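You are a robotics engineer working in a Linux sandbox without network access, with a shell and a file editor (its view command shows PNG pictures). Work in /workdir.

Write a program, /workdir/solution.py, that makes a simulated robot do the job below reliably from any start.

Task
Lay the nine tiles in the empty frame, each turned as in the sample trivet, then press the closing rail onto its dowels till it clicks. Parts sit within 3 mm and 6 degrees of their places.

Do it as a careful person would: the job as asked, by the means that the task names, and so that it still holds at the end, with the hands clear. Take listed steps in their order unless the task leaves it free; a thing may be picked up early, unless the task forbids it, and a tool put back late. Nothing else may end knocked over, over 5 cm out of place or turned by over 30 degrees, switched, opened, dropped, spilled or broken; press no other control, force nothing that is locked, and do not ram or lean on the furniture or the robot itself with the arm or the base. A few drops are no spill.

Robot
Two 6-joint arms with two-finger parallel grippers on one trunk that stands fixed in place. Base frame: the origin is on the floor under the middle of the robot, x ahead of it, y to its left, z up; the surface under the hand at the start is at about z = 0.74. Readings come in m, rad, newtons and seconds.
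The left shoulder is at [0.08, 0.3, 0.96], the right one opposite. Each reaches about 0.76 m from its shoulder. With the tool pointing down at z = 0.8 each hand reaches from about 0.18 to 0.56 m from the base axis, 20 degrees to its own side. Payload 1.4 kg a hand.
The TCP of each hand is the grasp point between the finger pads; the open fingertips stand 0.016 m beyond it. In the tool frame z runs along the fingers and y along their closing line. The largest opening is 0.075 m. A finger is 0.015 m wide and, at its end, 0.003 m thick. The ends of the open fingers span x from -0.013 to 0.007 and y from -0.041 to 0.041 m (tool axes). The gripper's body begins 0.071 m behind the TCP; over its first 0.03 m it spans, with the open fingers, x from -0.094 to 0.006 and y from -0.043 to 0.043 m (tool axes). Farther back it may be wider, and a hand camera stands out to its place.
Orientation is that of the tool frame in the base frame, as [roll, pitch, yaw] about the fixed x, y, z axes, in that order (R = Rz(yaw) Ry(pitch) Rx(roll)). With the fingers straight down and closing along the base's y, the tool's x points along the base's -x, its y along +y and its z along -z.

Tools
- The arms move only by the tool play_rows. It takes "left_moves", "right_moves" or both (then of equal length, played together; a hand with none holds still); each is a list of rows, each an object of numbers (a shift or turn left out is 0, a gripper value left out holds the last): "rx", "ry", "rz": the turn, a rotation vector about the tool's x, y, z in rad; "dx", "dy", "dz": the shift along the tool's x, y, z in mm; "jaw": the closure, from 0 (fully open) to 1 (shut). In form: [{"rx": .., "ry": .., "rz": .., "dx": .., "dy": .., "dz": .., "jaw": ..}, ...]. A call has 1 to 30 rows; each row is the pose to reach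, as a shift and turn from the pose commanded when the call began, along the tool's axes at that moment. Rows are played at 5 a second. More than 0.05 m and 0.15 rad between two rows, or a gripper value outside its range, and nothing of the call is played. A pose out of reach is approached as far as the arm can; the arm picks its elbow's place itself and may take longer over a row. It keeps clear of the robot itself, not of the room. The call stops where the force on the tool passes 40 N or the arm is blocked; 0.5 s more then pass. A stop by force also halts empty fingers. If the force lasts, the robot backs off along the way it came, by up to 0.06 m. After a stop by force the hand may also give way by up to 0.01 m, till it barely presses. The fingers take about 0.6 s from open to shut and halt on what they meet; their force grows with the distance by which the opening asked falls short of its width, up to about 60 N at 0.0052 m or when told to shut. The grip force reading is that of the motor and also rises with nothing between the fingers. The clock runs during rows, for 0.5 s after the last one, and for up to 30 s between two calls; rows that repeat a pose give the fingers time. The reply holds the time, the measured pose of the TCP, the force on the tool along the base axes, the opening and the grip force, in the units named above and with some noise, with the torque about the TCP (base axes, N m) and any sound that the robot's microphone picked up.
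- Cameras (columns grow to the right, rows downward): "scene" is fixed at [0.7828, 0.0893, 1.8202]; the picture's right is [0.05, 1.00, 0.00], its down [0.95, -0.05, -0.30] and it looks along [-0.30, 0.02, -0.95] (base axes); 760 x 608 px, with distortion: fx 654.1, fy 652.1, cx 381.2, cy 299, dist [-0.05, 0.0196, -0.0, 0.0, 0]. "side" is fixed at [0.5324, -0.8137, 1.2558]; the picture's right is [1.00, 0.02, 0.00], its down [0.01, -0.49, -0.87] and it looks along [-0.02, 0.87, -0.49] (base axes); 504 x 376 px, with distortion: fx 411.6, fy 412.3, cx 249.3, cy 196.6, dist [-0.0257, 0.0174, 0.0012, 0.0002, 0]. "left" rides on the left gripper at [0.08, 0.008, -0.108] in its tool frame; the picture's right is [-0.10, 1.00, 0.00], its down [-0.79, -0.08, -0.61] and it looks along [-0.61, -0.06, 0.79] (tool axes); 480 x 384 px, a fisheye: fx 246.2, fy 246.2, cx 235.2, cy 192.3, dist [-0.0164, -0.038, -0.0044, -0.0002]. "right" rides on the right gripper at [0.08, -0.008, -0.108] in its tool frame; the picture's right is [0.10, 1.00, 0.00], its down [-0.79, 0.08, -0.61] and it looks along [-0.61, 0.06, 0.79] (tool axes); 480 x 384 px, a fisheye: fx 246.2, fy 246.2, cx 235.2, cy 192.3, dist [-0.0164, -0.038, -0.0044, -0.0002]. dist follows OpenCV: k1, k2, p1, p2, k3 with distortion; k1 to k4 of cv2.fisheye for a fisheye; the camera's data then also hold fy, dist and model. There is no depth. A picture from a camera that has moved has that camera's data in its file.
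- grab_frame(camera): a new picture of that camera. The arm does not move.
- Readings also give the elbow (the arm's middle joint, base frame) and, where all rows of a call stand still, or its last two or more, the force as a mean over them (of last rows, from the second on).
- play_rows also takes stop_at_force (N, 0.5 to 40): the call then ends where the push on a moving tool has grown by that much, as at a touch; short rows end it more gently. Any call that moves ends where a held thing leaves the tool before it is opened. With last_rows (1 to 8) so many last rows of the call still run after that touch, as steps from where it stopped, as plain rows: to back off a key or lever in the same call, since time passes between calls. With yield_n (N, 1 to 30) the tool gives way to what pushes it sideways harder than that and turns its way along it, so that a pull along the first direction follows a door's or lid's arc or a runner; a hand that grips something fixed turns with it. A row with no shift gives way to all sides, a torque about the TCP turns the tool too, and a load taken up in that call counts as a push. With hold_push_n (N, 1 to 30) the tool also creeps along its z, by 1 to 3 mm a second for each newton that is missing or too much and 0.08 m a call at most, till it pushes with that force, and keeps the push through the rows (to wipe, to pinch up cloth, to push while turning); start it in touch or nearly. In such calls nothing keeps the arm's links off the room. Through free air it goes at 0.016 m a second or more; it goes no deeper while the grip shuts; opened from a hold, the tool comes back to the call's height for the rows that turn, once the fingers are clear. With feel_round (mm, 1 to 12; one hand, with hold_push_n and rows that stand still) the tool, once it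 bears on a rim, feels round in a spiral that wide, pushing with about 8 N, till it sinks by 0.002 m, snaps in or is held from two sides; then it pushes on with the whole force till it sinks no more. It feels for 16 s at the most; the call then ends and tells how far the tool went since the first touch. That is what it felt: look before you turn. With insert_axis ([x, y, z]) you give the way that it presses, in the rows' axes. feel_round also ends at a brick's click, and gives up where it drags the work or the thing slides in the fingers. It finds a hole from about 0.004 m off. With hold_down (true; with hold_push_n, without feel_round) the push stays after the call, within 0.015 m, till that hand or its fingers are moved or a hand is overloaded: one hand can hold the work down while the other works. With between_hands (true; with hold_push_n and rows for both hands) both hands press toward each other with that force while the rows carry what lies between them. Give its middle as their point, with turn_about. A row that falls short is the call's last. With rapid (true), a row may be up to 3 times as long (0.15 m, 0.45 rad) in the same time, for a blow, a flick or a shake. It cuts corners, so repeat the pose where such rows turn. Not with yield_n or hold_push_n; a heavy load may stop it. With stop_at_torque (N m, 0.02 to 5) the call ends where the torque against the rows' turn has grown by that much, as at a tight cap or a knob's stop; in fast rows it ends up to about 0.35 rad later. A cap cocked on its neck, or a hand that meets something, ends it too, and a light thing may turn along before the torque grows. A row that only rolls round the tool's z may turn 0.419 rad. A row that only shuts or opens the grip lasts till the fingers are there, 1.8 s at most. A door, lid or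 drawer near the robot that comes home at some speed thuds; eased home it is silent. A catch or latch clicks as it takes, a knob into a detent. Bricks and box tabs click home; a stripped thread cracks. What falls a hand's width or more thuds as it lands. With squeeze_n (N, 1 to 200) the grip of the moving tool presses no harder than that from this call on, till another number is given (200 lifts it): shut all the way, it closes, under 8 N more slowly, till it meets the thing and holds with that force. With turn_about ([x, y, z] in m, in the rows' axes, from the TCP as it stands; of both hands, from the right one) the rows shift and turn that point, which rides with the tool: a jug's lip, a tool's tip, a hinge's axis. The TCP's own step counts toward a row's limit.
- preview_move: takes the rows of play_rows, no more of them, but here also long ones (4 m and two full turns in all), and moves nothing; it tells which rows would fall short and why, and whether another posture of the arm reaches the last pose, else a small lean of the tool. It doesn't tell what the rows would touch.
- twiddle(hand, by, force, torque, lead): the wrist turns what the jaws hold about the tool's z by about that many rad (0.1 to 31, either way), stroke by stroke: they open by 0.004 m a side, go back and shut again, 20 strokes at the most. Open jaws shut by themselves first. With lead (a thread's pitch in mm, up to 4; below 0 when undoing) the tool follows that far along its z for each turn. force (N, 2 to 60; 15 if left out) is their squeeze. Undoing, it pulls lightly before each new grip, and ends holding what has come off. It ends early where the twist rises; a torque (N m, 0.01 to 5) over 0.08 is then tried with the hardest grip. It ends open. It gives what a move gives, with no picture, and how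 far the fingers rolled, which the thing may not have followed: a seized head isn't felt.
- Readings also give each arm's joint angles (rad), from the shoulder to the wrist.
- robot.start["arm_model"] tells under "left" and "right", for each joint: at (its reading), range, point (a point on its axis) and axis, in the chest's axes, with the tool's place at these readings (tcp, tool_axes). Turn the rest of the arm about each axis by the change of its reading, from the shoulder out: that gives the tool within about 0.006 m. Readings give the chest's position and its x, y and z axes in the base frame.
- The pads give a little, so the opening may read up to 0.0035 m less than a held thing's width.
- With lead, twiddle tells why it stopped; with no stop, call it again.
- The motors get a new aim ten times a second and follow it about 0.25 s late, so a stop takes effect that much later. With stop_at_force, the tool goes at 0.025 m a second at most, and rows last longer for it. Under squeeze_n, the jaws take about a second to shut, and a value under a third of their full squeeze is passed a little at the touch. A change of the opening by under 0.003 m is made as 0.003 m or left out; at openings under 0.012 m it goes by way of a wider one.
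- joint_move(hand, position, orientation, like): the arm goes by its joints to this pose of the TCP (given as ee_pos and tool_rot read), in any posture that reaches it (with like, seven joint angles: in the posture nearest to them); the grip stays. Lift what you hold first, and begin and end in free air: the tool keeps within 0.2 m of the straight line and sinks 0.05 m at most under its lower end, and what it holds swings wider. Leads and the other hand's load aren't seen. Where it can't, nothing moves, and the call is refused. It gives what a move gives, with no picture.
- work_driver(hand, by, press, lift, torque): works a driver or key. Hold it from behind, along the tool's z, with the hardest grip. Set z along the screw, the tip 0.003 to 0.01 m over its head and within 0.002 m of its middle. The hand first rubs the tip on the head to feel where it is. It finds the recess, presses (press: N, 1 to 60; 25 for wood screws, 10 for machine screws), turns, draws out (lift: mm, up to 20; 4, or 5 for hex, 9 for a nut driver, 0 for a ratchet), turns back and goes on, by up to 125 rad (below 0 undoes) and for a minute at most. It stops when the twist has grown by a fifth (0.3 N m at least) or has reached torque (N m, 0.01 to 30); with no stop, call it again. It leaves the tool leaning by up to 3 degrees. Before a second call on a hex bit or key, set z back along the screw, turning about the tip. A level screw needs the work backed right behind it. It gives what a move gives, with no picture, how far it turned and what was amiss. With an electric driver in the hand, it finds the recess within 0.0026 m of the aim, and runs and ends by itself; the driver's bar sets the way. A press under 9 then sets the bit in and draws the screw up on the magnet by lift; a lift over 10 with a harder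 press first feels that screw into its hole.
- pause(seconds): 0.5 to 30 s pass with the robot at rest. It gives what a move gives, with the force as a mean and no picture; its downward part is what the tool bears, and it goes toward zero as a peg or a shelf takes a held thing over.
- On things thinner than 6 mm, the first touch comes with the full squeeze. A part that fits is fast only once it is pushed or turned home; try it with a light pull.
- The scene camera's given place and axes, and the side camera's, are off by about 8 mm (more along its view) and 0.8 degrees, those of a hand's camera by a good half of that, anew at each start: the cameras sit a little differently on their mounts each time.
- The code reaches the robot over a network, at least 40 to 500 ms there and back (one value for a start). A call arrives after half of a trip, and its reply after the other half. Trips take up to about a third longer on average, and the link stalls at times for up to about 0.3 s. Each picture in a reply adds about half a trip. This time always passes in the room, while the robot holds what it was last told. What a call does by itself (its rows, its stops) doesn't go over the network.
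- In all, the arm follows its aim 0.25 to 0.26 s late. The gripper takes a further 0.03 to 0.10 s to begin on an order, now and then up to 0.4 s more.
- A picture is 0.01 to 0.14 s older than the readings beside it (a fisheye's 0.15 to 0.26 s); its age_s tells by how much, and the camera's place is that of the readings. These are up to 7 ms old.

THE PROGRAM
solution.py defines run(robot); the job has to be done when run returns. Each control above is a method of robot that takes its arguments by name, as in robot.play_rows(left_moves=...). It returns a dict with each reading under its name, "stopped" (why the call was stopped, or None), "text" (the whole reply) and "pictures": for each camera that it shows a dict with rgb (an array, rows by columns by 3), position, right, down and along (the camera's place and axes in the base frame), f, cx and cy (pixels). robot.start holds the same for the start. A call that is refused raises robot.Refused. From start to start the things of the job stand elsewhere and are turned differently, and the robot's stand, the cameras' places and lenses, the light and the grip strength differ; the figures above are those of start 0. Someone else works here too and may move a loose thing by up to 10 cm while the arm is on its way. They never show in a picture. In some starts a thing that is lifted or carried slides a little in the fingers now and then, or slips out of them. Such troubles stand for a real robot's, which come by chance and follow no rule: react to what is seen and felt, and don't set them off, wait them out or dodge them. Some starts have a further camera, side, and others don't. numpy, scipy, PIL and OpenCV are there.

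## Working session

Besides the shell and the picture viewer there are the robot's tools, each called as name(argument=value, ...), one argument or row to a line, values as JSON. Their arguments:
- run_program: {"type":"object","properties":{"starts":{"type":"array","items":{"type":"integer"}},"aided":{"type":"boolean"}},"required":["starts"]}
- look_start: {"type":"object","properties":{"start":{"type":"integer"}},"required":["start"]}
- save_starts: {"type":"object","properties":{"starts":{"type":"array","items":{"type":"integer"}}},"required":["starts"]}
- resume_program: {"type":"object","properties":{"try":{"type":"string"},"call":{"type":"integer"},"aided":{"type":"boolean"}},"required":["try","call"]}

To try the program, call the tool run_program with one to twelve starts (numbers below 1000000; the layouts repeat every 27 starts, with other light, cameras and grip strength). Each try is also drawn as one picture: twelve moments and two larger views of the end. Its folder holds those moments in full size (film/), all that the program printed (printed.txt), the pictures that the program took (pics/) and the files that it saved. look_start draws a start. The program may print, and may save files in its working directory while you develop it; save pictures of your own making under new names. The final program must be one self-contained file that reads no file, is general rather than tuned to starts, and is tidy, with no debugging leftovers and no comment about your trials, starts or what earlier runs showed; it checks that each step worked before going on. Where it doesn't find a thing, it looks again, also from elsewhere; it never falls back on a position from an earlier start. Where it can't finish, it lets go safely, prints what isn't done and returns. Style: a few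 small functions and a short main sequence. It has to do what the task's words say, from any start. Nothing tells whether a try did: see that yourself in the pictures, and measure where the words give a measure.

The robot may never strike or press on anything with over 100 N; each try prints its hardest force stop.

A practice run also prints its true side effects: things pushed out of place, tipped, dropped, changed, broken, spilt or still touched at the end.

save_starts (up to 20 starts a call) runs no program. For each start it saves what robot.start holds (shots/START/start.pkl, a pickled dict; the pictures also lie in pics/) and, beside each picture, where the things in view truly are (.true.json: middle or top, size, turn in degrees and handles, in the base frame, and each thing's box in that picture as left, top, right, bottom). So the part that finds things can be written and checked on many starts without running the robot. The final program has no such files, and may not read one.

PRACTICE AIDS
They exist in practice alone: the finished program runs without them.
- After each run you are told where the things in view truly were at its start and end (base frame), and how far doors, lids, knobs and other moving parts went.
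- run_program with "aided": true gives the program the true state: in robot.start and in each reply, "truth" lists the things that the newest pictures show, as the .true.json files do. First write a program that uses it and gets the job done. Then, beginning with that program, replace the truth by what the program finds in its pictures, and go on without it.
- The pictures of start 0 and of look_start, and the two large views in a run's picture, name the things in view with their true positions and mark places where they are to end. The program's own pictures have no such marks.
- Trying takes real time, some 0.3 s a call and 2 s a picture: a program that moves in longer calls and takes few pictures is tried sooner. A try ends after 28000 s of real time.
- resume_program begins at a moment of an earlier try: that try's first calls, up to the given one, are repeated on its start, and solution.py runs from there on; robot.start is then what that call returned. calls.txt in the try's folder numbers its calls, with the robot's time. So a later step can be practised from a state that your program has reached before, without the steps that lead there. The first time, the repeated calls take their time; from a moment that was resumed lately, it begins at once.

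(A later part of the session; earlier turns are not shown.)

```bash
cd /workdir; cat src/c_vision.py src/d_arm.py
```

```text
# ---------------------------------------------------------------- seeing

OPPONENT = np.array([[0.4, 0.4, 0.4], [0.7, -0.7, 0], [0.4, 0.4, -0.8]], np.float32).T
FREE = np.array([0.02, 0.02, 0.02, 0.1, 0.1, 0.1])
FLAT = np.array([0.02, 0.02, 1e-5, 1e-4, 1e-4, 0.1])


def project(picture, points):
    """Pixels of points given in the camera's own axes."""
    x, y, z = np.moveaxis(points, -1, 0)
    k = picture['dist']
    if picture['model'] == 'fisheye':
        r = np.hypot(x, y) + 1e-12
        angle = np.minimum(np.arctan2(r, z), 1.3)
        scale = angle * np.polyval([*k[::-1], 1], angle ** 2) / r
        u, v = x * scale, y * scale
    else:
        x, y = x / z, y / z
        r2 = x * x + y * y
        scale = np.polyval([k[4], k[1], k[0], 1], r2)
        u = x * scale + 2 * k[2] * x * y + k[3] * (r2 + 2 * x * x)
        v = y * scale + 2 * k[3] * x * y + k[2] * (r2 + 2 * y * y)
    return np.stack([picture['f'] * u + picture['cx'], picture['fy'] * v + picture['cy']], -1)


def sample(image, pixels):
    return cv2.remap(image, pixels.astype(np.float32), None, cv2.INTER_LINEAR)


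def normals(pixels, ahead):
    along = ahead - pixels
    return np.c_[along[:, 1], -along[:, 0]] / (norm(along)[:, None] + 1e-12)


def camera_pose(picture):
    return pose_of(picture['position'], [picture['right'], picture['down'], picture['along']])


class View:
    """A picture, the camera's pose and the part of the picture that nothing hides."""

    def __init__(self, picture, pose):
        self.picture, self.pose = picture, pose
        self.image = picture['rgb'].astype(np.float32) @ OPPONENT
        self.clear = np.ones(self.image.shape[:2], np.float32)
        if picture['model'] == 'fisheye':
            v, u = np.indices(self.clear.shape)
            self.clear[np.hypot(u - picture['cx'], v - picture['cy']) > 0.93 * picture['f']] = 0

    def pixels(self, points):
        return project(self.picture, apply(inv(self.pose), points))

    def rays(self, pixels):
        c = self.picture
        undistort = cv2.fisheye.undistortPoints if c['model'] == 'fisheye' else cv2.undistortPoints
        matrix = np.array([[c['f'], 0, c['cx']], [0, c['fy'], c['cy']], [0, 0, 1.0]])
        flat = undistort(pixels.reshape(-1, 1, 2).astype(float), matrix, np.array(c['dist'], float))[:, 0]
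        return np.c_[flat, np.ones(len(flat))] @ self.pose[:3, :3].T

    def hide(self, outline):
        """Leaves out what lies within a closed outline in space."""
        pixels = self.pixels(between(np.r_[outline, outline[:1]], 8))
        polygon = [np.round(pixels).astype(np.int32)]
        cv2.fillPoly(self.clear, polygon, 0)
        cv2.polylines(self.clear, polygon, True, 0, 3)

    def hide_thing(self, thing):
        for low, high, _, _ in thing.shape.boxes:
            corners = apply(thing.pose, list(itertools.product(*zip(low, high))))
            hull = cv2.convexHull(self.pixels(corners).astype(np.float32), returnPoints=False)
            self.hide(corners[hull[:, 0]])


def cast(origin, rays, things):
    """The colour that each ray meets, and after how many of its lengths."""
    colour, depth = np.full((len(rays), 3), GREY, np.float32), np.full(len(rays), np.inf)
    for thing in things:
        start, ways = apply(inv(thing.pose), origin), (rays @ thing.pose[:3, :3]).T + 1e-12
        for index, (low, high, top, side) in enumerate(thing.shape.boxes):
            one, other = (low - start)[:, None] / ways, (high - start)[:, None] / ways
            entries = np.minimum(one, other)
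            entry = entries.max(0)
            hit = np.flatnonzero((entry < np.maximum(one, other).min(0)) & (entry > 0) & (entry < depth))
            depth[hit], colour[hit] = entry[hit], side
            hit = hit[entries[2, hit] == entry[hit]]
            u, v = np.round(1e4 * ((start - low)[:2, None] + ways[:2, hit] * entry[hit])).astype(int)
            colour[hit] = top if index else thing.shape.paint[v, u]
    return colour @ OPPONENT, depth


def plane_grid(plane, half, step):
    x, y = (np.arange(-round(h / step), round(h / step) + 1) * step for h in np.broadcast_to(half, 2))
    return apply(plane, np.stack(np.meshgrid(x, y, 0.0, indexing='ij'), -1)[:, :, 0])


def template(things, plane, eye, step):
    """How the things look on the plane from eye, and which part of that counts."""
    shape = things[0].shape
    grid = plane_grid(plane, shape.radius + shape.margin, step / 2)[:-1, :-1]
    colour, depth = cast(eye, grid.reshape(-1, 3) - eye, things)
    covered = (depth < (np.inf if shape.margin else 1 + 1e-6)).reshape(grid.shape[:2])
    mask = (ndimage.distance_transform_edt(~covered) * step / 2 <= shape.margin).astype(np.float32)
    colour = cv2.GaussianBlur(colour.reshape(grid.shape), (0, 0), 2)
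    keep = slice((len(grid) // 2) % 2, None, 2)
    return colour[keep, keep], mask[keep, keep]


def likeness(view, plane, half, step, templates):
    """The correlation of each template with the picture at each place of the plane, and those places."""
    size = len(templates[0][1])
    grid = plane_grid(plane, np.asarray(half) + size // 2 * step, step)
    pixels = view.pixels(grid)
    spacing = np.median(norm(np.diff(pixels, axis=1)))
    seen = sample(cv2.GaussianBlur(view.image, (0, 0), 0.3 + 0.6 * spacing), pixels)
    shape = [fft.next_fast_len(n, True) for n in seen.shape[:2]]
    rows, columns = np.array(seen.shape[:2]) - size + 1

    def spectra(colour, weight):
        layers = np.dstack([np.ones_like(weight), (colour ** 2).sum(2), colour]) * weight[..., None]
        return fft.rfft2(np.moveaxis(layers, 2, 0), shape)

    picture, scores = spectra(seen, sample(view.clear, pixels)), []
    for colour, mask in templates:
        model = spectra(colour, mask).conj()
        sums = fft.irfft2(np.array([*(picture * model[0]), *(picture[0] * model[1:]),
                                    (picture[2:] * model[2:]).sum(0)]), shape)[:, :rows, :columns]
        count = np.maximum(sums[0], 1)
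        spread = [np.maximum(sums[i] - (sums[i + 1:i + 4] ** 2).sum(0) / count, 0) + 40 * count for i in (1, 5)]
        shared = sums[9] - (sums[2:5] * sums[6:9]).sum(0) / count
        scores.append(shared / np.sqrt(spread[0] * spread[1]) * np.minimum(1, count / mask.sum() / 0.4))
    return np.array(scores), grid[size // 2:size // 2 + rows, size // 2:size // 2 + columns]


def candidates(view, thing, half, swing, riders=()):
    """Yields (score, pose) where the thing may lie, within half of its place and swing of its yaw."""
    shape, plane = thing.shape, thing.pose
    step = min(max(2 * MM, shape.radius / 30), 4 * MM)
    pace = 2.5 * step / shape.radius
    count = int(min(swing, shape.period / 2) / pace + 0.5)
    spins = [turn(z=yaw) for yaw in np.arange(-count, count + 1) * pace]
    eye = view.pose[:3, 3] if np.max(half) < 0.05 else apply(plane, [0, 0, 10.0])
    templates = [template([t.moved(plane @ spin @ inv(plane)) for t in (thing, *riders)], plane, eye, step)
                 for spin in spins]
    scores, places = likeness(view, plane, half, step, templates)
    best = scores.max(0)
    peaks = np.argwhere((best == ndimage.maximum_filter(best, 11)) & (best > 0.4))
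    for i, j in sorted(peaks, key=lambda peak: -best[tuple(peak)]):
        yield best[i, j], shift(*places[i, j] - plane[:3, 3]) @ plane @ spins[scores[:, i, j].argmax()]


def find_edges(view, thing, others, scale):
    """Seeks the thing's edges in the picture, each across its expected place.

    Gives the edge points that should show, where they were found, their normals and their weights.
    """
    eye, scene, shape = view.pose[:3, 3], [thing, *others], thing.shape
    points = apply(thing.pose, shape.points)
    pixels = view.pixels(points)
    across = normals(pixels, view.pixels(apply(thing.pose, shape.points + 0.1 * shape.along)))
    lines = pixels[:, None] + across[:, None] * (np.arange(36)[:, None] - 17.5) * scale / 2
    keep = np.flatnonzero((sample(view.clear, lines[:, 14:22]).min(1) > 0.99)
                          & (cast(eye, points - eye, scene)[1] > 0.995))
    if len(keep) < 12:
        raise Failed(f'the {shape.name} is hidden')
    wanted = cast(eye, view.rays(lines[keep, 10:26]), scene)[0].reshape(-1, 16, 3)
    shows = norm(wanted[:, 9] - wanted[:, 6]) > 25
    if shows.sum() < 12:
        raise Failed(f'the {shape.name} is hidden')
    keep = keep[shows]
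    wanted = np.diff(ndimage.gaussian_filter1d(wanted[shows], 2.0, axis=1, mode='nearest'), axis=1)
    seen = np.diff(sample(cv2.GaussianBlur(view.image, (0, 0), 0.6 * scale), lines[keep]), axis=1)
    seen = np.lib.stride_tricks.sliding_window_view(seen, 15, axis=1)
    score = np.einsum('nsck,nkc->ns', seen, wanted / norm(norm(wanted))[:, None, None])
    score /= np.sqrt((seen ** 2).sum((2, 3)) + 30)
    peak = (score[:, 1:-1] - 0.0006 * (np.arange(19) - 9) ** 2).argmax(1) + 1
    before, top, after = (score[np.arange(len(peak)), peak + i] for i in (-1, 0, 1))
    offset = peak - 10 + np.clip((after - before) / np.maximum(4 * top - 2 * (before + after), 1e-6), -1, 1)
    found = pixels[keep] + across[keep] * offset[:, None] * scale / 2
    return shape.points[keep], found, across[keep], top ** 2 * (top > 0.6)


def fit(view, thing, others=(), riders=(), slack=FREE, scales=(3, 2, 1.4, 1, 1)):
    """The pose that brings the thing's edges onto those in the picture, and the share of them that then agree."""
    x, pose = np.zeros(6), thing.pose
    for scale in scales:
        carried = [rider.moved(pose @ inv(thing.pose)) for rider in riders]
        try:
            points, found, across, weight = find_edges(view, Thing(thing.shape, pose), [*others, *carried], scale)
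        except Failed:
            return thing.pose, 0.0
        miss, *nudged = [((view.pixels(apply(thing.pose @ untwist(x + nudge), points)) - found) * across).sum(1)
                         for nudge in np.vstack([np.zeros(6), 1e-5 * np.eye(6)])]
        slope = (np.array(nudged) - miss) / 1e-5
        for width in (4, 2, 1, 0.7, 0.5, 0.5):
            trust = slope * weight / (1 + (miss / (width * scale)) ** 2) ** 2 / scale ** 2
            change = -np.linalg.solve(trust @ slope.T + np.diag(slack ** -2), trust @ miss + x / slack ** 2)
            x, miss = x + change, miss + change @ slope
        pose = thing.pose @ untwist(x)
    return pose, np.mean((np.abs(miss) < 0.8) & (weight > 0))


def locate(view, thing, others=(), riders=(), half=15 * MM, swing=6 * DEG, slack=FREE):
    """The thing's pose in the view, sought round its expected one; None if it does not show there."""
    for _, pose in itertools.islice(candidates(view, thing, half, swing, riders), 3):
        carried = [rider.moved(pose @ inv(thing.pose)) for rider in riders]
        pose, agreement = fit(view, Thing(thing.shape, pose), others, carried, slack)
        if agreement > thing.shape.agreement:
            return pose
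    return None


# ---------------------------------------------------------------- the arms

OPENING = 75 * MM
TIP = 16 * MM
FINGER = MM * np.array([(-42.7, 0, -35.7), (-26.8, 0, -11.3), (-18.1, 0, 2.6), (-6, 0, 15.7), (3.7, 0, 15.7),
                        (6, 0.8, 13.7), (6, 1.9, 12.3), (6, 6.4, -12.9), (6, 14.3, -31.9), (6, 23, -53)])
FINGER_ROOT = MM * np.array([(6, 25, -70), (-65, 0, -70)])
PALM = MM * np.array([(10, -70, -61), (10, 70, -61), (10, 70, -160), (10, -70, -160)])
JOINTS = [0, 1, 3, 4, 5, 6]
STICTION = np.array([3.5, 15, 6, 11, 6.5, 6]) * 1e-3
SPARE = np.array([0.05, 0.08, 0.27, 0.06, 0.06, 0.08])
SCATTER = np.array([1.3, 3, 3.5, 4, 2.5, 2]) * 1e-3


def fingers(outline, gap):
    """An outline of one finger, placed on both, in the tool's axes."""
    one = outline + [0, gap / 2, 0]
    return one, one * [1, -1, 1]


def find_mount(picture, nominal, gap):
    """The camera's true place on the hand, from the dark outline of the fingers in its picture."""
    grey = np.log(cv2.GaussianBlur(picture['rgb'].astype(np.float32).mean(2), (0, 0), 0.8) + 10)
    one, other = fingers(between(FINGER, 4), gap)
    points = apply(inv(nominal), np.r_[one, other[::-1]])
    pixels = project(picture, points)
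    outward = normals(pixels, pixels + np.vstack([np.gradient(side, axis=0) for side in np.split(pixels, 2)]))
    best = np.zeros(3)
    for step, count, width in ((1.5, 11, 2.5), (0.5, 4, 1.3), (0.15, 4, 1.0)):
        trials = best + np.array(list(itertools.product(range(-count, count + 1), repeat=3))) * step * MM * [1, 1, 1.5]
        pixels = project(picture, points - trials[:, None])
        contrast = np.tanh(2 * (sample(grey, pixels + width * outward) - sample(grey, pixels - width * outward))).mean(1)
        best = trials[contrast.argmax()]
    return nominal @ shift(*best), contrast.max()


def pointing(lean, roll=0.0):
    """The tool's turn with the fingers down and leaning toward x, the hand camera behind them."""
    return turn(y=-lean) @ turn(z=roll) @ turn(y=np.pi)


class Arm:
    """One arm. Poses are true ones: the readings, put right by what the hand camera has measured."""

    def __init__(self, robot, name):
        self.robot, self.name, self.reading = robot, name, robot.start
        model, chest = robot.start['arm_model'][name], np.array(robot.start['chest position'])
        self.zero = np.array(model['at'])[JOINTS]
        self.limits = np.array(model['range'])[JOINTS].T + [[0.05], [-0.05]]
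        self.limits[0, 2] = 0.45
        self.pivots = np.array(model['point'])[JOINTS] + chest
        self.axes = np.array(model['axis'])[JOINTS] / norm(np.array(model['axis'])[JOINTS])[:, None]
        self.home = pose_of(chest + model['tcp'], model['tool_axes'])
        self.base = self.pivots[0]
        self.bias, self.doubt = np.zeros(9), np.diag(np.r_[[0.015, 0.015, 0.005], DEG * np.array([1, 1, 1, 3, 3, 3])] ** 2)
        self.rest_shift, self.rest_turn = np.zeros(3), np.eye(4)
        self.sag, self.stiction = np.zeros(6), STICTION
        self.mount, self.aim, self.load = None, None, None
        self.note(robot.start)

    # ---- kinematics

    def chain(self, joints):
        """The tool's pose at these joint angles, and how it moves with each of them."""
        pose, axes, pivots = np.eye(4), np.zeros((6, 3)), np.zeros((6, 3))
        for i, (axis, pivot, angle) in enumerate(zip(self.axes, self.pivots, joints - self.zero)):
            axes[i], pivots[i] = pose[:3, :3] @ axis, apply(pose, pivot)
            step = turn(*axis * angle)
            step[:3, 3] = pivot - step[:3, :3] @ pivot
            pose = pose @ step
        pose = pose @ self.home
        return pose, np.c_[np.cross(axes, pose[:3, 3] - pivots), axes].T

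    def solve(self, goal, joints, low, high):
        """The joint angles that come nearest to the goal, and whether they reach it."""
        weight, last = np.array([1, 1, 1, 0.2, 0.2, 0.2]), np.inf
        for _ in range(40):
            pose, slope = self.chain(joints)
            miss, slope = weight * difference(goal, pose), weight[:, None] * slope
            if norm(miss) < 2e-5 or abs(last - norm(miss)) < 0.01 * norm(miss):
                break
            step = slope.T @ np.linalg.solve(slope @ slope.T + 2e-5 * np.eye(6), miss)
            joints, last = np.clip(joints + step * min(1, 0.5 / np.abs(step).max()), low, high), norm(miss)
        return joints, norm(miss) < 3e-4

    def true_pose(self, joints):
        return shift(*self.bias[:3] + self.rest_shift) @ self.chain(joints + self.bias[3:])[0] @ self.rest_turn

    def joints_for(self, pose, guess=None, spare=0.0):
        """The joint readings for a true pose, and whether the arm reaches it with the spare angles left."""
        goal = shift(*-self.bias[:3] - self.rest_shift) @ pose @ inv(self.rest_turn)
        if guess is None:
            x, y = goal[:2, 3] - self.base[:2]
            side = apply(turn(z=-np.arctan2(y, x)), goal[:3, 1])
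            guess = np.array([np.arctan2(y, x), 0.8, 1.4, 0.8, QUARTER, np.arctan2(side[0], side[1])])
        low, high = self.limits + self.bias[3:]
        joints, reached = self.solve(goal, guess + self.bias[3:], low + spare, high - spare)
        return joints - self.bias[3:], reached

    def reaches(self, *poses):
        return all(self.joints_for(pose, spare=SPARE)[1] for pose in poses)

    # ---- readings and calibration

    def note(self, reply):
        self.reading = reply
        self.gap = reply[self.name + '_finger_gap']
        self.read_pose = shift(*reply[self.name + '_ee_pos'])
        self.read_pose[:3, :3] = Rotation.from_euler('xyz', reply[self.name + '_tool_rot']).as_matrix()
        self.joints = self.solve(self.read_pose, np.array(reply[self.name + '_joint angles'])[JOINTS], -9, 9)[0]

    @property
    def pose(self):
        return self.true_pose(self.joints)

    def correct(self, pose):
        """Takes in a measured pose of the tool: learns the joints' offsets and keeps the rest as it is here."""
        self.rest_shift, self.rest_turn = np.zeros(3), np.eye(4)
        slope = np.c_[np.eye(6)[:, :3], self.chain(self.joints + self.bias[3:])[1]]
        self.doubt += np.diag(np.r_[[0.5 * MM] * 3, [0.05 * DEG] * 6] ** 2)
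        noise = np.diag(np.array([4 * MM, 4 * MM, 2 * MM, DEG, DEG, 1.5 * DEG]) ** 2)
        gain = self.doubt @ slope.T @ inv(slope @ self.doubt @ slope.T + noise)
        self.bias = self.bias + gain @ difference(pose, self.pose)
        self.doubt = self.doubt - gain @ slope @ self.doubt
        model = self.pose
        self.rest_shift = pose[:3, 3] - model[:3, 3]
        self.rest_turn[:3, :3] = model[:3, :3].T @ pose[:3, :3]

    def photograph(self):
        return self.robot.grab_frame(camera=self.name)['pictures'][self.name]

    def view(self):
        """A new picture from the hand camera, without the gripper's own parts."""
        view, pose = View(self.photograph(), self.pose @ self.mount), self.pose
        for outline in fingers(np.r_[FINGER, FINGER_ROOT], self.gap):
            view.hide(apply(pose, outline))
        view.hide(apply(pose, PALM))
        return view

    # ---- motion

    def play(self, aims, jaw=None, **options):
        """Plays rows to the joint aims, in as many calls as it takes."""
        for first in range(0, len(aims), 30):
            chunk, origin = aims[first:first + 30], inv(self.chain(self.aim)[0])
            steps = [twist(origin @ self.chain(aim)[0]) * [1e3, 1e3, 1e3, 1, 1, 1] for aim in chunk]
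            rows = [dict(zip(('dx', 'dy', 'dz', 'rx', 'ry', 'rz'), step.tolist())) for step in steps]
            if jaw is not None:
                rows[0]['jaw'] = jaw
            self.note(self.robot.play_rows(**{self.name + '_moves': rows}, **options))
            self.aim = chunk[-1]
            if self.reading['stopped']:
                self.aim = self.joints
                raise Failed(f"the {self.name} arm: {self.reading['stopped']}")

    def jump(self, joints):
        """Goes by the joints to these angles, which also makes the robot's aim known."""
        pose = self.chain(joints)[0]
        self.note(self.robot.joint_move(hand=self.name, position=pose[:3, 3].tolist(),
                                        orientation=Rotation.from_matrix(pose[:3, :3]).as_euler('xyz').tolist(),
                                        like=np.insert(joints, 2, 0).tolist()))
        self.aim = joints

    def follow(self, path):
        """Leads the joints through the path. Each is aimed ahead by its friction, which is learnt on the way."""
        aims = [self.aim]
        for here, there in zip([self.joints, *path], path):
            ways = np.sign(there - here)
            lead = self.sag + ways * self.stiction
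            for aim in [here + lead] * (len(aims) == 1) + [there + lead]:
                step = twist(inv(self.chain(aims[-1])[0]) @ self.chain(aim)[0])
                count = 2 + int(max(norm(step[:3]) / 0.045, norm(step[3:]) / 0.135))
                aims += list(np.linspace(aims[-1], aim, count)[1:])
        self.play(aims[1:] + aims[-1:])
        short = np.clip(path[-1] - self.joints, -0.012, 0.012) * np.abs(ways)
        self.sag = np.clip(self.sag + 0.35 * short, -0.02, 0.02)
        self.stiction = np.clip(self.stiction + 0.1 * ways * short, 0.5 * STICTION, 1.6 * STICTION)

    def nudge(self, goal, tolerance):
        """A small move. Joints move in jerks, so only those are used that do more good than harm."""
        miss = difference(goal, self.pose) / tolerance
        slope = self.chain(self.joints + self.bias[3:])[1] / tolerance[:, None]
        options = []
        for used in list(itertools.product((0, 1), repeat=6))[1:]:
            step = np.linalg.lstsq(slope * used, miss, rcond=None)[0] * used
            options.append((norm(miss - slope @ step) ** 2 + ((slope * used * SCATTER) ** 2).sum(), step))
        self.follow([self.joints + min(options, key=lambda option: option[0])[1]])

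    def way(self, joints, goal):
        """Joint angles along a straight line to the goal, with the tool's lean changing evenly."""
        end, path = self.joints_for(goal)[0], []
        start, goal = self.true_pose(joints), self.true_pose(end)
        count = int(max(norm(goal[:3, 3] - start[:3, 3]) / 0.022, np.abs(end - joints).max() / 0.07)) + 2
        for part in (1 - np.cos(np.arange(1, count) * np.pi / count)) / 2:
            guess, blend = joints + part * (end - joints), start + part * (goal - start)
            pose = self.true_pose(guess)
            pose = pose @ turn(*np.cross(blend[2, :3] / norm(blend[2, :3]), pose[2, :3]))
            pose[:3, 3] = blend[:3, 3]
            path.append(self.joints_for(pose, guess)[0])
        return path + [end]

    def move(self, *goals):
        if norm(difference(goals[-1], self.true_pose(self.joints_for(goals[-1])[0]))[:3]) > 2 * MM:
            raise Failed(f'the {self.name} arm does not reach a place')
        path = [self.joints]
        for goal in goals:
            path += self.way(path[-1], goal)
        self.follow(path[1:])

    def is_at(self, goal, tolerance):
        return np.all(np.abs(difference(goal, self.pose)) < tolerance)

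    def settle(self, goal, tolerance):
        if not self.is_at(goal, 5 * tolerance):
            self.move(goal)
        for _ in range(6):
            if not self.is_at(goal, tolerance):
                self.nudge(goal, tolerance)

    def set_gap(self, gap, **options):
        self.play([self.aim] * 3, jaw=float(np.clip(1 - gap / OPENING, 0, 1)), **options)
```

```bash
cd /workdir; cat src/e_map.py src/f_plan.py
```

```text
# ---------------------------------------------------------------- what lies where

def read_sample(view, guess):
    """The sample's pose and, for each cell, its tile and that tile's quarter turns; None if it does not show well."""
    kinds = [(shape, turns) for shape in TILES for turns in range(round(shape.period / QUARTER))]
    above, readings = np.array([0, 0, 10.0]), []
    templates = [template([Thing(shape, turn(z=turns * QUARTER))], np.eye(4), above, PITCH / 20)
                 for shape, turns in kinds]
    for stretch in np.linspace(-0.15, 0.15, 21):
        plane = shift(*stretch * (guess[:3, 3] - view.pose[:3, 3])) @ guess
        scores, places = likeness(view, plane, (0.22, 0.25), PITCH / 20, templates)
        total = sum(np.roll(scores.max(0), (-20 * row, -20 * column), (0, 1)) for row, column in CELLS)[20:-20, 20:-20]
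        i, j = np.array(np.unravel_index(total.argmax(), total.shape)) + 20
        readings.append((total.max(), shift(*places[i, j] - plane[:3, 3]) @ plane,
                         {(row, column): scores[:, i + 20 * row, j + 20 * column] for row, column in CELLS}))
    _, pose, cells = max(readings, key=lambda reading: reading[0])
    if min(scores.max() for scores in cells.values()) < 0.55:
        return None
    return pose, {cell: kinds[scores.argmax()] for cell, scores in cells.items()}


class Table:
    """The map of the table: the frame, the sample, the loose things and the tiles that are laid."""

    def __init__(self):
        self.frame, self.easel, self.pattern = None, None, None
        self.loose, self.laid = [], {}

    def place(self, cell):
        """Where a cell's tile belongs, in the frame's axes."""
        return shift(cell[0] * PITCH, cell[1] * PITCH, THICK) @ turn(z=self.pattern[cell][1] * QUARTER)

    def laid_tiles(self):
        return [tile.moved(self.frame.pose) for tile in self.laid.values()]

    def things(self, but=None):
        return [thing for thing in (self.frame, *self.laid_tiles(), *self.loose) if thing is not but]

    def open_cells(self):
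        """The cells that can be filled now: rows from the back, and in a row the middle last."""
        left = [cell for cell in CELLS if cell not in self.laid]
        return [cell for cell in left if cell[0] == left[0][0] and abs(cell[1]) == abs(left[0][1])]

    def missing(self, shape):
        """How many things of this shape are still to be put in and are not on the map."""
        wanted = 1 if shape is RAIL else sum(self.pattern[cell][0] is shape for cell in CELLS if cell not in self.laid)
        return wanted - sum(thing.shape is shape for thing in self.loose)

    def in_frame(self, pose):
        return np.abs((inv(self.frame.pose) @ pose)[:2, 3]).max() < FRAME.boxes[0][1][0]

    def resting(self, shape, pose):
        """The pose of a thing that lies flat at this place."""
        return level(pose, TABLE + FLOOR * self.in_frame(pose) - shape.boxes[0][0][2])

    def find_frame(self, view):
        riders = self.laid_tiles() if self.frame else []
        pose = self.frame and locate(view, self.frame, riders=riders, half=0.13, swing=0.5, slack=FLAT)
        if pose is None and not riders:
            pose = locate(view, Thing(FRAME, shift(0.5, 0, TABLE + FLOOR)), half=(0.3, 0.5), swing=0.5, slack=FLAT)
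        if pose is not None:
            self.frame = Thing(FRAME, pose)

    def find_loose(self, view):
        """Puts what the view shows on the map. Things that it does not show stay, as far as their number allows."""
        for thing in (self.easel, *self.laid_tiles()):
            view.hide_thing(thing)
        for shape in [*TILES, RAIL]:
            known = [thing for thing in self.loose if thing.shape is shape]
            self.loose = [thing for thing in self.loose if thing.shape is not shape]
            if shape is RAIL:
                view.hide_thing(self.frame)
            for thing in [*self.sightings(view, shape), *known] if self.missing(shape) > 0 else ():
                taken = any(apart(thing.pose, other.pose) < 0.035 for other in self.loose + self.laid_tiles())
                if self.missing(shape) > 0 and not taken:
                    self.loose.append(thing)

    def sightings(self, view, shape):
        plane, found = self.resting(shape, shift(0.5, 0.6)), []
        plane[1, 3] = 0
        for score, pose in itertools.islice(candidates(view, Thing(shape, plane), (0.34, 0.66), np.pi), 8):
            pose, agreement = fit(view, Thing(shape, pose), slack=FLAT, scales=(1.5, 1))
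            if score > 0.55 and score + agreement > 0.7 + shape.agreement and (shape is not RAIL or is_brown(view, pose)):
                found.append((score + agreement, Thing(shape, self.resting(shape, pose))))
        return [thing for _, thing in sorted(found, key=lambda sighting: -sighting[0])]


def is_brown(view, pose):
    """Whether a rail at this pose is redder than the table beside it, as shadows and the robot's parts are not."""
    strip = plane_grid(pose, (0.07, 0.02), 0.005)
    light, red, _ = np.median(sample(view.image, view.pixels(strip)), axis=0).T
    redness = red / (light + 10)
    return redness[4] > max(redness[0], redness[-1]) + 0.02


# ---------------------------------------------------------------- planning

LEANS = DEG * np.array([20, 10, 30, 0, 38])
LIFT = 45 * MM
PUSH_GAP = 32 * MM
ROW_STOPS = {1: 51.7 * MM, 0: 0.7 * MM, -1: -50.1 * MM}
WALL_STOP = 51.7 * MM
SECTIONS = MM * np.array([(15.7, -6, 2.5), (2.6, -18, 4), (-11.3, -27, 6.4), (-35.7, -43, 16), (-55, -94, 24)])
BULK = MM * np.array([(88, 8, -119, 20), (88, -8, -119, 20), (-44, 0, -100, 48), (-44, 0, -150, 45), (-44, 0, -210, 55)])
ROBOT_STAND = Thing(Shape('stand', [((-150, -450, 0), (145, 450, 70), BLACK, BLACK)]), shift(z=TABLE))


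def hand_balls(gap):
    """The hand's outline as balls (x, y, z, radius) in the tool's axes."""
    z, front, thick = np.r_[SECTIONS[:1], between(SECTIONS, 3)].T
    one = np.vstack([np.c_[x + 0 * z, y + 0 * z, z] for x in (front, 6 * MM) for y in (0, thick)])
    return np.r_[np.pad(np.vstack(fingers(one, gap)), ((0, 0), (0, 1))), BULK]


def room(balls, pose, things):
    """The least distance between the balls, placed at pose, and the things."""
    least = 1.0
    for thing in things:
        points = apply(inv(thing.pose) @ pose, balls[:, :3])
        for low, high, _, _ in thing.shape.boxes:
            outside = np.maximum(low - points, points - high)
            least = min(least, (norm(np.maximum(outside, 0)) + np.minimum(outside.max(1), 0) - balls[:, 3]).min())
    return least


def hand_room(table, pose, gap, but=None):
    """The room round the hand. The frame's floor and the table do not count for the fingers."""
    things = [thing for thing in table.things(but) if thing is not table.frame]
    above = (apply(pose, BULK[:, :3])[:, 2] - BULK[:, 3]).min() - TABLE
    base = [Thing(WALLS, table.frame.pose)] if table.in_frame(pose) else [table.frame]
    return min(above - 8 * MM, room(hand_balls(gap), pose, things + base),
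               room(hand_balls(gap), pose, [table.easel, ROBOT_STAND]) - 10 * MM)


def tips_at(x, depth, lean, roll=0.0):
    """The tool's pose with the fingertips at x and their lowest corner at a depth below zero."""
    return shift(x, 0, 5 * MM * np.sin(lean) - depth) @ pointing(lean, roll) @ shift(z=-TIP)


def width_of(shape):
    return 2 * shape.boxes[0][1][1]


def grips(shape):
    """The ways to hold a thing, as the tool's pose in its axes, the best first."""
    if shape is RAIL:
        return [turn(z=side * np.pi) @ tips_at(x, 5.5 * MM, lean)
                for x in (0, -35 * MM, 35 * MM, -65 * MM) for lean in np.sort(LEANS) for side in range(2)]
    return [turn(z=side * QUARTER) @ tips_at(-13 * MM, 7.5 * MM, lean) for lean in LEANS for side in range(4)]


def pusher(tile_pose, lean):
    """The tool's pose for the front edges of the fingers to touch a tile's near face."""
    tool = tips_at(0, 6 * MM, lean)
    edge = apply(tool, FINGER[3::-1])
    ahead = max(edge[0, 0], np.interp(0, edge[:, 2], edge[:, 0]))
    return tile_pose @ shift(-25 * MM - ahead) @ tool


def stop_of(cell):
    """Where a tile is pushed to: the outer ones against the walls, and each row a little off the one behind."""
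    return shift(ROW_STOPS[cell[0]], cell[1] * WALL_STOP, THICK)


def launch_of(cell):
    """Where a tile is set down: outer ones at the open side, middle ones half way into their gap."""
    if cell[1]:
        return shift(-79 * MM, cell[1] * 45.5 * MM, THICK)
    return shift(-28 * MM) @ stop_of(cell)


def push_lean(table, arm, cell):
    """A lean at which the arm can push the cell's tile all the way, or None."""
    for lean in DEG * np.array([30, 20, 38, 10]):
        ends = [table.frame.pose @ pusher(pose, lean) for pose in (shift(-15 * MM) @ launch_of(cell), stop_of(cell))]
        if arm.reaches(*ends, shift(z=LIFT) @ ends[1]):
            return lean
    return None


@dataclass
class Step:
    """One pick and place. Without a cell or the dowels as its goal, the thing goes to a spot on the table."""
    arm: Arm
    thing: Thing
    grip: np.ndarray
    goal: np.ndarray
    final: bool = False
    cell: tuple = None


def holds_at(table, arms, thing, pose):
    """The (arm, grip number) pairs that can take or leave the thing at this pose, and what each costs."""
    costs = {}
    for number, grip in enumerate(grips(thing.shape)):
        tool = pose @ grip
        near = [arm for arm in arms if 0.15 < norm(tool[:2, 3] - arm.base[:2]) < 0.68]
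        space = hand_room(table, tool, width_of(thing.shape) + 10 * MM, thing) if near else 0
        for arm in near if space > 2 * MM else ():
            if arm.reaches(tool, shift(z=LIFT) @ tool):
                costs[arm, number] = 0.003 * number + 30 * max(0, 12 * MM - space)
    return costs


def free_spots(table, thing):
    """Poses on the table with room round them, where a thing can be put down to be taken anew."""
    spots, others = [], table.things(thing) + [ROBOT_STAND]
    reach = thing.shape.radius + (20 if thing.shape is RAIL else 30) * MM
    for target in ((0.32, 0), (0.36, -0.2), (0.36, 0.2)):
        grid = plane_grid(shift(*target, TABLE + 5 * MM), (0.12, 0.12), 0.02).reshape(-1, 3)
        for place in sorted(grid, key=lambda point: norm(point[:2] - target)):
            if room(np.array([[0, 0, 0, reach]]), shift(*place), others) > 0:
                spots.append(table.resting(thing.shape, shift(*place)))
                break
    return [spot @ turn(z=yaw + 1e-3) for spot in spots for yaw in np.arange(0, 2 * np.pi, QUARTER)]


def last_steps(table, arms, thing, cell):
    """The steps that put the thing where it belongs, with their costs, by (arm, grip number)."""
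    steps = {}
    for number, grip in enumerate(grips(thing.shape)):
        for goal in ([shift(-DOWEL, 0, 10 * MM) @ turn(z=side) for side in (QUARTER, -QUARTER)] if cell is None else
                     [launch_of(cell) @ turn(z=table.pattern[cell][1] * QUARTER + yaw)
                      for yaw in np.arange(0, 2 * np.pi - 0.1, thing.shape.period)]):
            tool = table.frame.pose @ goal @ grip
            if (goal @ grip)[1, 1] < 0.9 if cell else tilt_of(tool) < 155 * DEG or abs(grip[0, 3]) > 0.05:
                continue
            for arm in arms:
                if arm.reaches(tool, shift(z=LIFT) @ tool) and (cell is None or push_lean(table, arm, cell) is not None):
                    steps[arm, number] = 0.0, Step(arm, thing, grip, goal, True, cell)
    return steps


def plan(table, arms, things, cell):
    """The cheapest first step that brings one of these things to its cell (a rail has none), and its cost."""
    shape, options = things[0].shape, []
    ahead = last_steps(table, arms, things[0], cell)
    starts = [(thing, holds_at(table, arms, thing, thing.pose)) for thing in things]
    spots = None
    for regrips in range(4):
        for thing, holds in starts:
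            for hold in holds.keys() & ahead.keys():
                cost, step = ahead[hold]
                goal = table.frame.pose @ step.goal if step.final else step.goal
                options.append((cost + holds[hold] + apart(thing.pose, goal), replace(step, thing=thing)))
        if options:
            cost, step = min(options, key=lambda option: option[0])
            return regrips + cost, step
        if spots is None:
            spots = [(spot, holds_at(table, arms, things[0], spot)) for spot in free_spots(table, things[0])]
        before, ahead = ahead, {}
        for spot, holds in spots:
            onward = [before[hold][0] + holds[hold] for hold in holds.keys() & before.keys()]
            for (arm, number), cost in holds.items() if onward else ():
                cost += min(onward) + 0.5 * apart(spot, table.frame.pose)
                if cost < ahead.get((arm, number), [np.inf])[0]:
                    ahead[arm, number] = cost, Step(arm, things[0], grips(shape)[number], spot)
    return np.inf, None
```

```bash
cd /workdir; cat src/g_skills.py src/h_main.py src/z_dev.py lib.py t9.py
```

```text
# ---------------------------------------------------------------- looking with a hand

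ROUGH = np.array([1.5 * MM, 1.5 * MM, 1.6 * MM, 2 * DEG, 2 * DEG, 1.5 * DEG])
FINE = np.array([0.7 * MM, 0.7 * MM, 1.3 * MM, 1.2 * DEG, 1.2 * DEG, 0.6 * DEG])
IN_GRIP = np.array([0.01, 0.01, 0.005, 0.1, 0.1, 0.05])


def anchor(arm, view, known, seen):
    """Puts the arm's and the view's pose right, so that what was seen lies at its known pose."""
    error = known @ inv(seen)
    view.pose = error @ view.pose
    arm.correct(error @ arm.pose)


def see_frame(table, arm, view, besides=()):
    """Finds the frame in a hand's view and takes the hand's pose from it."""
    for half, swing in ((15 * MM, 3 * DEG), (0.12, 25 * DEG)):
        seen = locate(view, table.frame, besides, table.laid_tiles(), half, swing)
        if seen is not None:
            break
    else:
        raise Failed('the frame does not show')
    if apart(seen, table.frame.pose) > 0.05 or abs(wrap(yaw_of(seen) - yaw_of(table.frame.pose))) > 9 * DEG:
        table.frame.pose = level(seen, TABLE + FLOOR)
    anchor(arm, view, table.frame.pose, seen)


def see_loose(table, arm, thing, view):
    """Finds a loose thing in a hand's view and takes the hand's pose from it, if it lies as the map says."""
    seen = locate(view, thing, table.things(thing), half=25 * MM, swing=8 * DEG)
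    if seen is None:
        table.loose.remove(thing)
        table.find_loose(view)
        raise Failed(f'the {thing.shape.name} does not lie where it was')
    miss = difference(thing.pose, seen)
    if abs(miss[2]) < 14 * MM and norm(miss[3:5]) < 6 * DEG and norm(miss[:2]) < 0.02 and abs(miss[5]) < 5 * DEG:
        anchor(arm, view, thing.pose, seen)
    else:
        thing.pose = seen


def see_held(table, arm, step, view):
    """Measures how the thing sits in the fingers, and leaves it out of the view."""
    held = Thing(step.thing.shape, arm.pose @ inv(step.grip))
    seen = locate(view, held, table.things(step.thing), half=12 * MM, swing=0, slack=IN_GRIP)
    if seen is None:
        raise Failed(f'the {held.shape.name} does not show in the fingers')
    step.grip = inv(seen) @ arm.pose
    view.hide_thing(Thing(held.shape, seen))


def look_while_holding(table, arm, step):
    """The held thing's pose in the frame's axes, from a new picture."""
    view = arm.view()
    see_held(table, arm, step, view)
    see_frame(table, arm, view)
    return inv(table.frame.pose) @ arm.pose @ inv(step.grip)


# ---------------------------------------------------------------- moving things

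def above(pose, height):
    return shift(z=height) @ pose


def approach(arm, goal):
    arm.move(above(arm.pose, max(0, 0.86 - arm.pose[2, 3])), above(goal, max(0.03, 0.86 - goal[2, 3])), goal)


def park(arm):
    side = np.sign(arm.base[1])
    pose = shift(0.17, 0.52 * side, 0.93) @ turn(z=1.1 * side) @ pointing(0)
    if not arm.is_at(pose, 15 * ROUGH):
        arm.move(above(arm.pose, max(0, 0.86 - arm.pose[2, 3])), pose)


def pick(table, step):
    arm, thing = step.arm, step.thing
    width = width_of(thing.shape)
    gaps = width + MM * np.array([24, 18, 14, 10])
    gap = next((g for g in gaps if hand_room(table, thing.pose @ step.grip, g, thing) > 6 * MM), gaps[-1])
    arm.set_gap(OPENING)
    approach(arm, above(thing.pose @ step.grip, LIFT))
    see_loose(table, arm, thing, arm.view())
    arm.move(above(thing.pose @ step.grip, 15 * MM))
    see_loose(table, arm, thing, arm.view())
    if gap < OPENING - 3 * MM:
        arm.set_gap(gap)
    arm.settle(above(thing.pose @ step.grip, 13 * MM), ROUGH)
    arm.settle(thing.pose @ step.grip, ROUGH * [1, 1, 0.7, 1, 1, 1])
    if not arm.is_at(thing.pose @ step.grip, 2 * ROUGH):
        raise Failed(f'the fingers did not get down beside the {thing.shape.name}')
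    arm.set_gap(0, squeeze_n=30)
    if not width - 4.5 * MM < arm.gap < width + 2 * MM:
        raise Failed(f'the fingers did not close on the {thing.shape.name}')
    arm.load = step
    arm.move(above(arm.pose, LIFT))
    see_held(table, arm, step, arm.view())


def release(arm):
    width = width_of(arm.load.thing.shape)
    arm.load = None
    arm.set_gap(width + 8 * MM)


def put_down(table, step):
    arm, thing = step.arm, step.thing
    arm.move(above(step.goal @ step.grip, LIFT))
    arm.move(above(step.goal @ step.grip, -3 * MM))
    thing.pose = table.resting(thing.shape, arm.pose @ inv(step.grip))
    release(arm)
    arm.move(above(arm.pose, LIFT))


def hover(table, step, height, tolerance):
    """Brings the held thing exactly over its goal in the frame."""
    arm = step.arm
    for attempt in range(6):
        look_while_holding(table, arm, step)
        goal = above(table.frame.pose @ step.goal, height) @ step.grip
        if arm.is_at(goal, 1.3 * tolerance):
            return
        arm.settle(goal, tolerance)


def highest_corner(shape, pose, goal):
    """How far the highest corner of a thing's top is above its goal."""
    low, high = shape.boxes[0][:2]
    return apply(inv(goal) @ pose, list(itertools.product((low[0], high[0]), (low[1], high[1]), [0])))[:, 2].max()


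def lower_into(table, step, clearance, depth, enough, tolerance):
    """Lowers the held thing from its clearance to a depth over its goal, and tries anew where it lands on a rim."""
    arm = step.arm
    arm.move(above(table.frame.pose @ step.goal @ step.grip, LIFT - FLOOR))
    for attempt in range(8):
        hover(table, step, clearance, tolerance)
        goal = above(table.frame.pose @ step.goal, depth) @ step.grip
        arm.move(goal)
        for _ in range(3):
            if arm.pose[2, 3] > goal[2, 3] + 1.2 * MM:
                arm.nudge(goal, tolerance)
        if highest_corner(step.thing.shape, look_while_holding(table, arm, step), step.goal) < enough:
            return
        arm.move(above(goal, clearance - depth + 2 * MM))
    raise Failed(f'the {step.thing.shape.name} does not go in')


def see_in_frame(table, arm, tile):
    """Measures a tile that lies on the frame's floor; its pose is kept in the frame's axes."""
    view, expected = arm.view(), tile.moved(table.frame.pose)
    see_frame(table, arm, view, [expected])
    seen = locate(view, expected, [table.frame, *table.laid_tiles()], half=20 * MM, swing=8 * DEG, slack=FLAT)
    if seen is None:
        raise Failed(f'the {tile.shape.name} does not show in the frame')
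    tile.pose = inv(table.frame.pose) @ seen


def push_home(table, arm, thing, cell):
    """Pushes a tile with two fingertips from where it lies in the frame into its cell."""
    lean, stop = push_lean(table, arm, cell), stop_of(cell)
    if lean is None:
        raise Failed(f'the {arm.name} arm does not reach the cell')
    tile = thing.moved(inv(table.frame.pose))

    def behind(x, y):
        return table.frame.pose @ pusher(shift(x, y, THICK), lean)

    x, y = tile.pose[:2, 3]
    arm.move(above(arm.pose, 16 * MM), above(behind(x - 9 * MM, y), 14 * MM))
    arm.set_gap(PUSH_GAP)
    see_in_frame(table, arm, tile)
    x, y = tile.pose[:2, 3]
    arm.settle(behind(x - 6 * MM, y), ROUGH)
    slack = 0.0
    for attempt in range(14):
        x, y = tile.pose[:2, 3]
        left, aside = stop[0, 3] - x, stop[1, 3] - y
        if left < 0.8 * MM:
            break
        hand_y = (inv(table.frame.pose) @ arm.pose @ shift(z=TIP))[1, 3]
        hand_y = np.clip(hand_y + aside + cell[1] * MM, stop[1, 3] - 3 * MM, stop[1, 3] + 3 * MM)
        if left > 10 * MM:
            arm.move(behind(x + slack + min(left - 6 * MM, 45 * MM), hand_y))
        else:
            arm.nudge(behind(stop[0, 3] + slack - 0.2 * left * (cell[0] < 1), hand_y), FINE * [1, 1.5, 1.5, 1.5, 1.5, 1.5])
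        tips = (inv(table.frame.pose) @ arm.pose @ inv(pusher(np.eye(4), lean)))[:3, 3]
        tile.pose = shift(max(0, tips[0] - slack - x), aside if left > 10 * MM else 0) @ tile.pose
        see_in_frame(table, arm, tile)
        thing.pose = table.frame.pose @ tile.pose
        if tile.pose[0, 3] > x + 1.5 * MM:
            slack = (inv(table.frame.pose) @ arm.pose @ inv(pusher(np.eye(4), lean)))[0, 3] - tile.pose[0, 3]
    arm.move(shift(-8 * MM, 0, 6 * MM) @ arm.pose, shift(-10 * MM, 0, LIFT) @ arm.pose)
    see_in_frame(table, arm, tile)
    thing.pose = table.frame.pose @ tile.pose
    if tile.pose[0, 3] < stop[0, 3] - 1.5 * MM:
        raise Failed(f'the {tile.shape.name} did not get into its cell')
    table.loose.remove(thing)
    table.laid[cell] = tile


def lay_tile(table, step):
    arm = step.arm
    lower_into(table, step, 14.5 * MM, 1 * MM, 4 * MM, ROUGH if step.cell[1] else FINE)
    step.thing.pose = table.resting(step.thing.shape, arm.pose @ inv(step.grip))
    release(arm)
    push_home(table, arm, step.thing, step.cell)


def set_rail(table, step):
    arm = step.arm
    lower_into(table, step, 13 * MM, 5.5 * MM, 8 * MM, FINE * [1, 1, 1, 0.7, 0.7, 0.5])
    step.thing.pose = arm.pose @ inv(step.grip)
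    release(arm)
    arm.move(above(arm.pose, LIFT))


# ---------------------------------------------------------------- the job

def scene_view(robot):
    picture = robot.grab_frame(camera='scene')['pictures']['scene']
    return View(picture, camera_pose(picture))


def get_ready(robot, name):
    """Parks an arm and measures how its camera sits on the hand."""
    arm = Arm(robot, name)
    arm.jump(arm.joints)
    park(arm)
    arm.set_gap(OPENING)
    picture = arm.photograph()
    arm.mount, contrast = find_mount(picture, inv(arm.read_pose) @ camera_pose(picture), arm.gap)
    return arm


def calibrate(table, arm):
    """Lets the arm learn its errors from views of the frame."""
    toward = np.arctan2(*(table.frame.pose[:2, 3] - arm.base[:2])[::-1])
    for heading, lean, back in ((0.5 * toward, 0.45, 0.12), (toward - np.sign(toward) * 0.9, 0.2, 0.14)):
        pose = shift(*table.frame.pose[:2, 3], 0.85) @ turn(z=toward) @ shift(-back) @ turn(z=heading - toward) @ pointing(lean)
        while not arm.reaches(pose):
            pose = turn(z=toward) @ shift(-0.02) @ turn(z=-toward) @ pose
        arm.move(pose)
        see_frame(table, arm, arm.view())
    park(arm)


def survey(robot, table, arms):
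    for arm in arms:
        park(arm)
    view = scene_view(robot)
    table.find_frame(view)
    table.find_loose(view)


def next_step(table, arms):
    options = []
    for cell in table.open_cells() or [None]:
        shape = table.pattern[cell][0] if cell else RAIL
        things = [thing for thing in table.loose if thing.shape is shape]
        if things:
            options.append(plan(table, arms, things, cell))
    return min(options, key=lambda option: option[0], default=(0, None))[1]


def carry_out(table, step):
    pick(table, step)
    if not step.final:
        put_down(table, step)
    elif step.cell:
        lay_tile(table, step)
    else:
        set_rail(table, step)


def run(robot):
    arms, table = [get_ready(robot, name) for name in ('right', 'left')], Table()
    view = scene_view(robot)
    table.find_frame(view)
    pose, table.pattern = read_sample(view, shift(0.25, 0, 0.12) @ table.frame.pose @ turn(y=-EASEL_TILT))
    table.easel = Thing(EASEL, pose)
    for arm in arms:
        calibrate(table, arm)
    for _ in range(40):
        survey(robot, table, arms)
        step = next_step(table, arms)
        if step is None:
            print('no step')
            return
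        carry_out(table, step)
        if step.final and not step.cell:
            return


# ================= development harness
import pickle,time,traceback,os
LOG=[];PICS=[];NOW=[0,0];TRUTH=[None];LIMIT=[1000]
np.set_printoptions(precision=1,suppress=True,linewidth=220)
def say(*a): print('%5.0f'%NOW[0],*a)
def six(T): return '[%.1f %.1f %.1f | %.1f %.1f %.1f]'%tuple(twist(T)/[MM,MM,MM,DEG,DEG,DEG])
def flat(T): return '(%.1f %.1f %.1f y%.1f t%.1f)'%(*T[:3,3]/MM,yaw_of(T)/DEG,tilt_of(T)/DEG)
class Spy:
    def __init__(s,r): s.r=r;s.start=r.start;s.Refused=r.Refused
    def __getattr__(s,n):
        def call(**k):
            r=getattr(s.r,n)(**k);NOW[1]+=1
            if 't' in r: NOW[0]=r['t']
            if 'truth' in r and n=='grab_frame': TRUTH[0]=r['truth'];LOG.append(('truth',NOW[1],r['truth']))
            for c in r.get('pictures',{}).values():
                c['n']=len(PICS);PICS.append({**c,'rgb':cv2.imencode('.png',c['rgb'])[1],'t':NOW[0],'call':NOW[1]})
            if n!='grab_frame':
                extra=[l for l in r['text'].split('\n') if not l.startswith(('t:','left_','right_','chest'))]
                if extra: say('   TEXT',NOW[1],extra)
                LOG.append(('call',NOW[1],n,{a:b for a,b in r.items() if a not in('text','pictures','truth')}))
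            return r
        return call
def pack(ts): return [(t.shape.name,t.pose.copy()) for t in ts]
def wrapf(name,before=None,after=None):
    f=globals()[name]
    def g(*a,**k):
        if before: before(*a,**k)
        r=f(*a,**k)
        if after: after(r,*a,**k)
        return r
    globals()[name]=g
AG=[0]
wrapf('fit',after=lambda r,*a,**k:AG.__setitem__(0,r[1]))
def _loc(r,view,thing,others=(),riders=(),half=15*MM,swing=6*DEG,slack=FREE,**k):
    LOG.append(('locate',view.picture['n'],view.pose.copy(),np.packbits(view.clear>0),pack([thing]),pack(others),pack(riders),half,swing,slack,r,AG[0],k))
    say('    p%d'%view.picture['n'],thing.shape.name,'ag %.2f'%AG[0],'NOT FOUND' if r is None else six(inv(thing.pose)@r))
wrapf('locate',after=_loc)
def _anchor(arm,view,known,seen): LOG.append(('anchor',arm.name,arm.joints.copy(),known@inv(seen)@arm.pose,NOW[0]))
wrapf('anchor',before=_anchor)
def _step(s,table,arms):
    say('MAP frame',flat(table.frame.pose),'missing',[table.missing(x) for x in TILES+[RAIL]],'call',NOW[1])
    LOG.append(('map',NOW[1],pickle.dumps((pack(table.things()),table.easel.pose,{c:(t.shape.name,t.pose) for c,t in table.laid.items()}))))
    if isinstance(s,Step): say('STEP',s.arm.name,s.thing.shape.name,flat(s.thing.pose),'lean %.0f'%(180-tilt_of(s.grip)/DEG),'->',s.cell if s.final else 'spot',flat(s.goal))
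wrapf('next_step',after=_step)
wrapf('see_held',after=lambda r,table,arm,step,view:say('   grip',flat(step.grip@shift(z=TIP)),'gap %.1f'%(arm.gap/MM),'F',arm.reading[arm.name+'_grip_force']))
wrapf('look_while_holding',after=lambda r,table,arm,step:say('   held vs goal',(difference(r,step.goal)/[MM,MM,MM,DEG,DEG,DEG])))
wrapf('see_in_frame',after=lambda r,table,arm,tile:say('   tile',flat(tile.pose),'tips',(inv(table.frame.pose)@arm.pose@shift(z=TIP))[:3,3]/MM))
wrapf('find_mount',after=lambda r,p,n,g:say('mount',(r[0]-n)[:3,3]/MM,'%.2f'%r[1]))
wrapf('calibrate',after=lambda r,t,arm:say('bias',arm.bias[:3]/MM,arm.bias[3:]/DEG))
_run=run
def run(robot):
    try: _run(Spy(robot))
    finally: pickle.dump((robot.start,LOG,PICS),open('log.pkl','wb'))
import pickle,glob,json,time,sys
for _f in sorted(glob.glob('/workdir/src/[a-y]_*.py')): exec(compile(open(_f).read(),_f,'exec'))
np.set_printoptions(precision=1,suppress=True,linewidth=200)
def overlay(view,things,z=2,col=(0,255,0)):
    im=cv2.resize(view.picture['rgb'],None,fx=z,fy=z,interpolation=cv2.INTER_CUBIC)
    m=cv2.resize(view.clear,None,fx=z,fy=z)<.5; im[m]=(im[m]*[1,.7,.7]).astype(np.uint8)
    for t in things:
        P=apply(t.pose,t.shape.points);ok=cast(view.pose[:3,3],P-view.pose[:3,3],things)[1]>.995
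        for p in view.pixels(P[ok]): cv2.circle(im,tuple(np.clip((p+.5)*z*16-8,-1e5,1e5).astype(int)),10,col,-1,cv2.LINE_AA,4)
    return im
def sheet(ims,n,name='v/a.png'):
    h=max(i.shape[0] for i in ims);w=max(i.shape[1] for i in ims)
    ims=[np.pad(i,((0,h-i.shape[0]),(0,w-i.shape[1]),(0,0))) for i in ims];ims+=[ims[0]*0]*(-len(ims)%n)
    cv2.imwrite(name,np.vstack([np.hstack(ims[i:i+n]) for i in range(0,len(ims),n)])[:,:,::-1])
def truth_of(s):
    T={}
    for f in sorted(glob.glob(f'shots/{s}/pics/*.true.json')):
        for t in json.load(open(f))['things']: T[(t['name'],tuple(t['centre']))]=t
    return list(T.values())
exec(open('lib.py').read())
# plans on the true layouts
for s in map(int,sys.argv[1:]) if sys.argv[1:] else range(27):
    st=pickle.load(open(f'shots/{s}/start.pkl','rb'));T=truth_of(s)
    class R: start=st
    arms=[Arm(R,h) for h in('right','left')];tb=Table()
    c=st['pictures']['scene'];v=View(c,camera_pose(c));tb.find_frame(v)
    p,tb.pattern=read_sample(v,shift(.25,0,.12)@tb.frame.pose@turn(y=-EASEL_TILT))
    off=[]
    for t in T:
        for sh in TILES+[RAIL]:
            if sh.name in t['name']: tb.loose.append(Thing(sh,shift(*t['centre'][:2],.751)@turn(z=t['yaw']*DEG)))
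    f=tb.frame.pose;fx=.48 if abs(f[0,3]-p[0,3])>.26 else .53;fy=round(f[1,3]/.05)*.05
    for t in T:
        if 'frame' in t['name']: fx,fy=t['centre'][:2]
    tb.frame.pose=shift(fx,fy,.75);tb.easel=Thing(EASEL,shift(.757,fy,.872)@turn(y=-EASEL_TILT))
    out=[];t0=time.time()
    for i in range(30):
        step=next_step(tb,arms)
        if not isinstance(step,Step):
            out.append('STUCK '+str([(x.shape.name[0],(x.pose[:2,3]*1e3).round(),round(min(norm(x.pose[:2,3]-a.base[:2]) for a in arms),2)) for x in tb.loose if not holds_at(tb,arms,x,x.pose)])+str(tb.open_cells()));break
        out.append(step.arm.name[0]+('*' if step.final else '')+'%.0f'%((180-tilt_of(step.grip)/DEG)/10))
        if step.final:
            tb.loose.remove(step.thing)
            if not step.cell: break
            tb.laid[step.cell]=Thing(step.thing.shape,tb.place(step.cell))
        else: step.thing.pose=step.goal
    print(s,fx,round(fy,2),len(out),' '.join(out),'%.0fs'%(time.time()-t0),flush=True)
```

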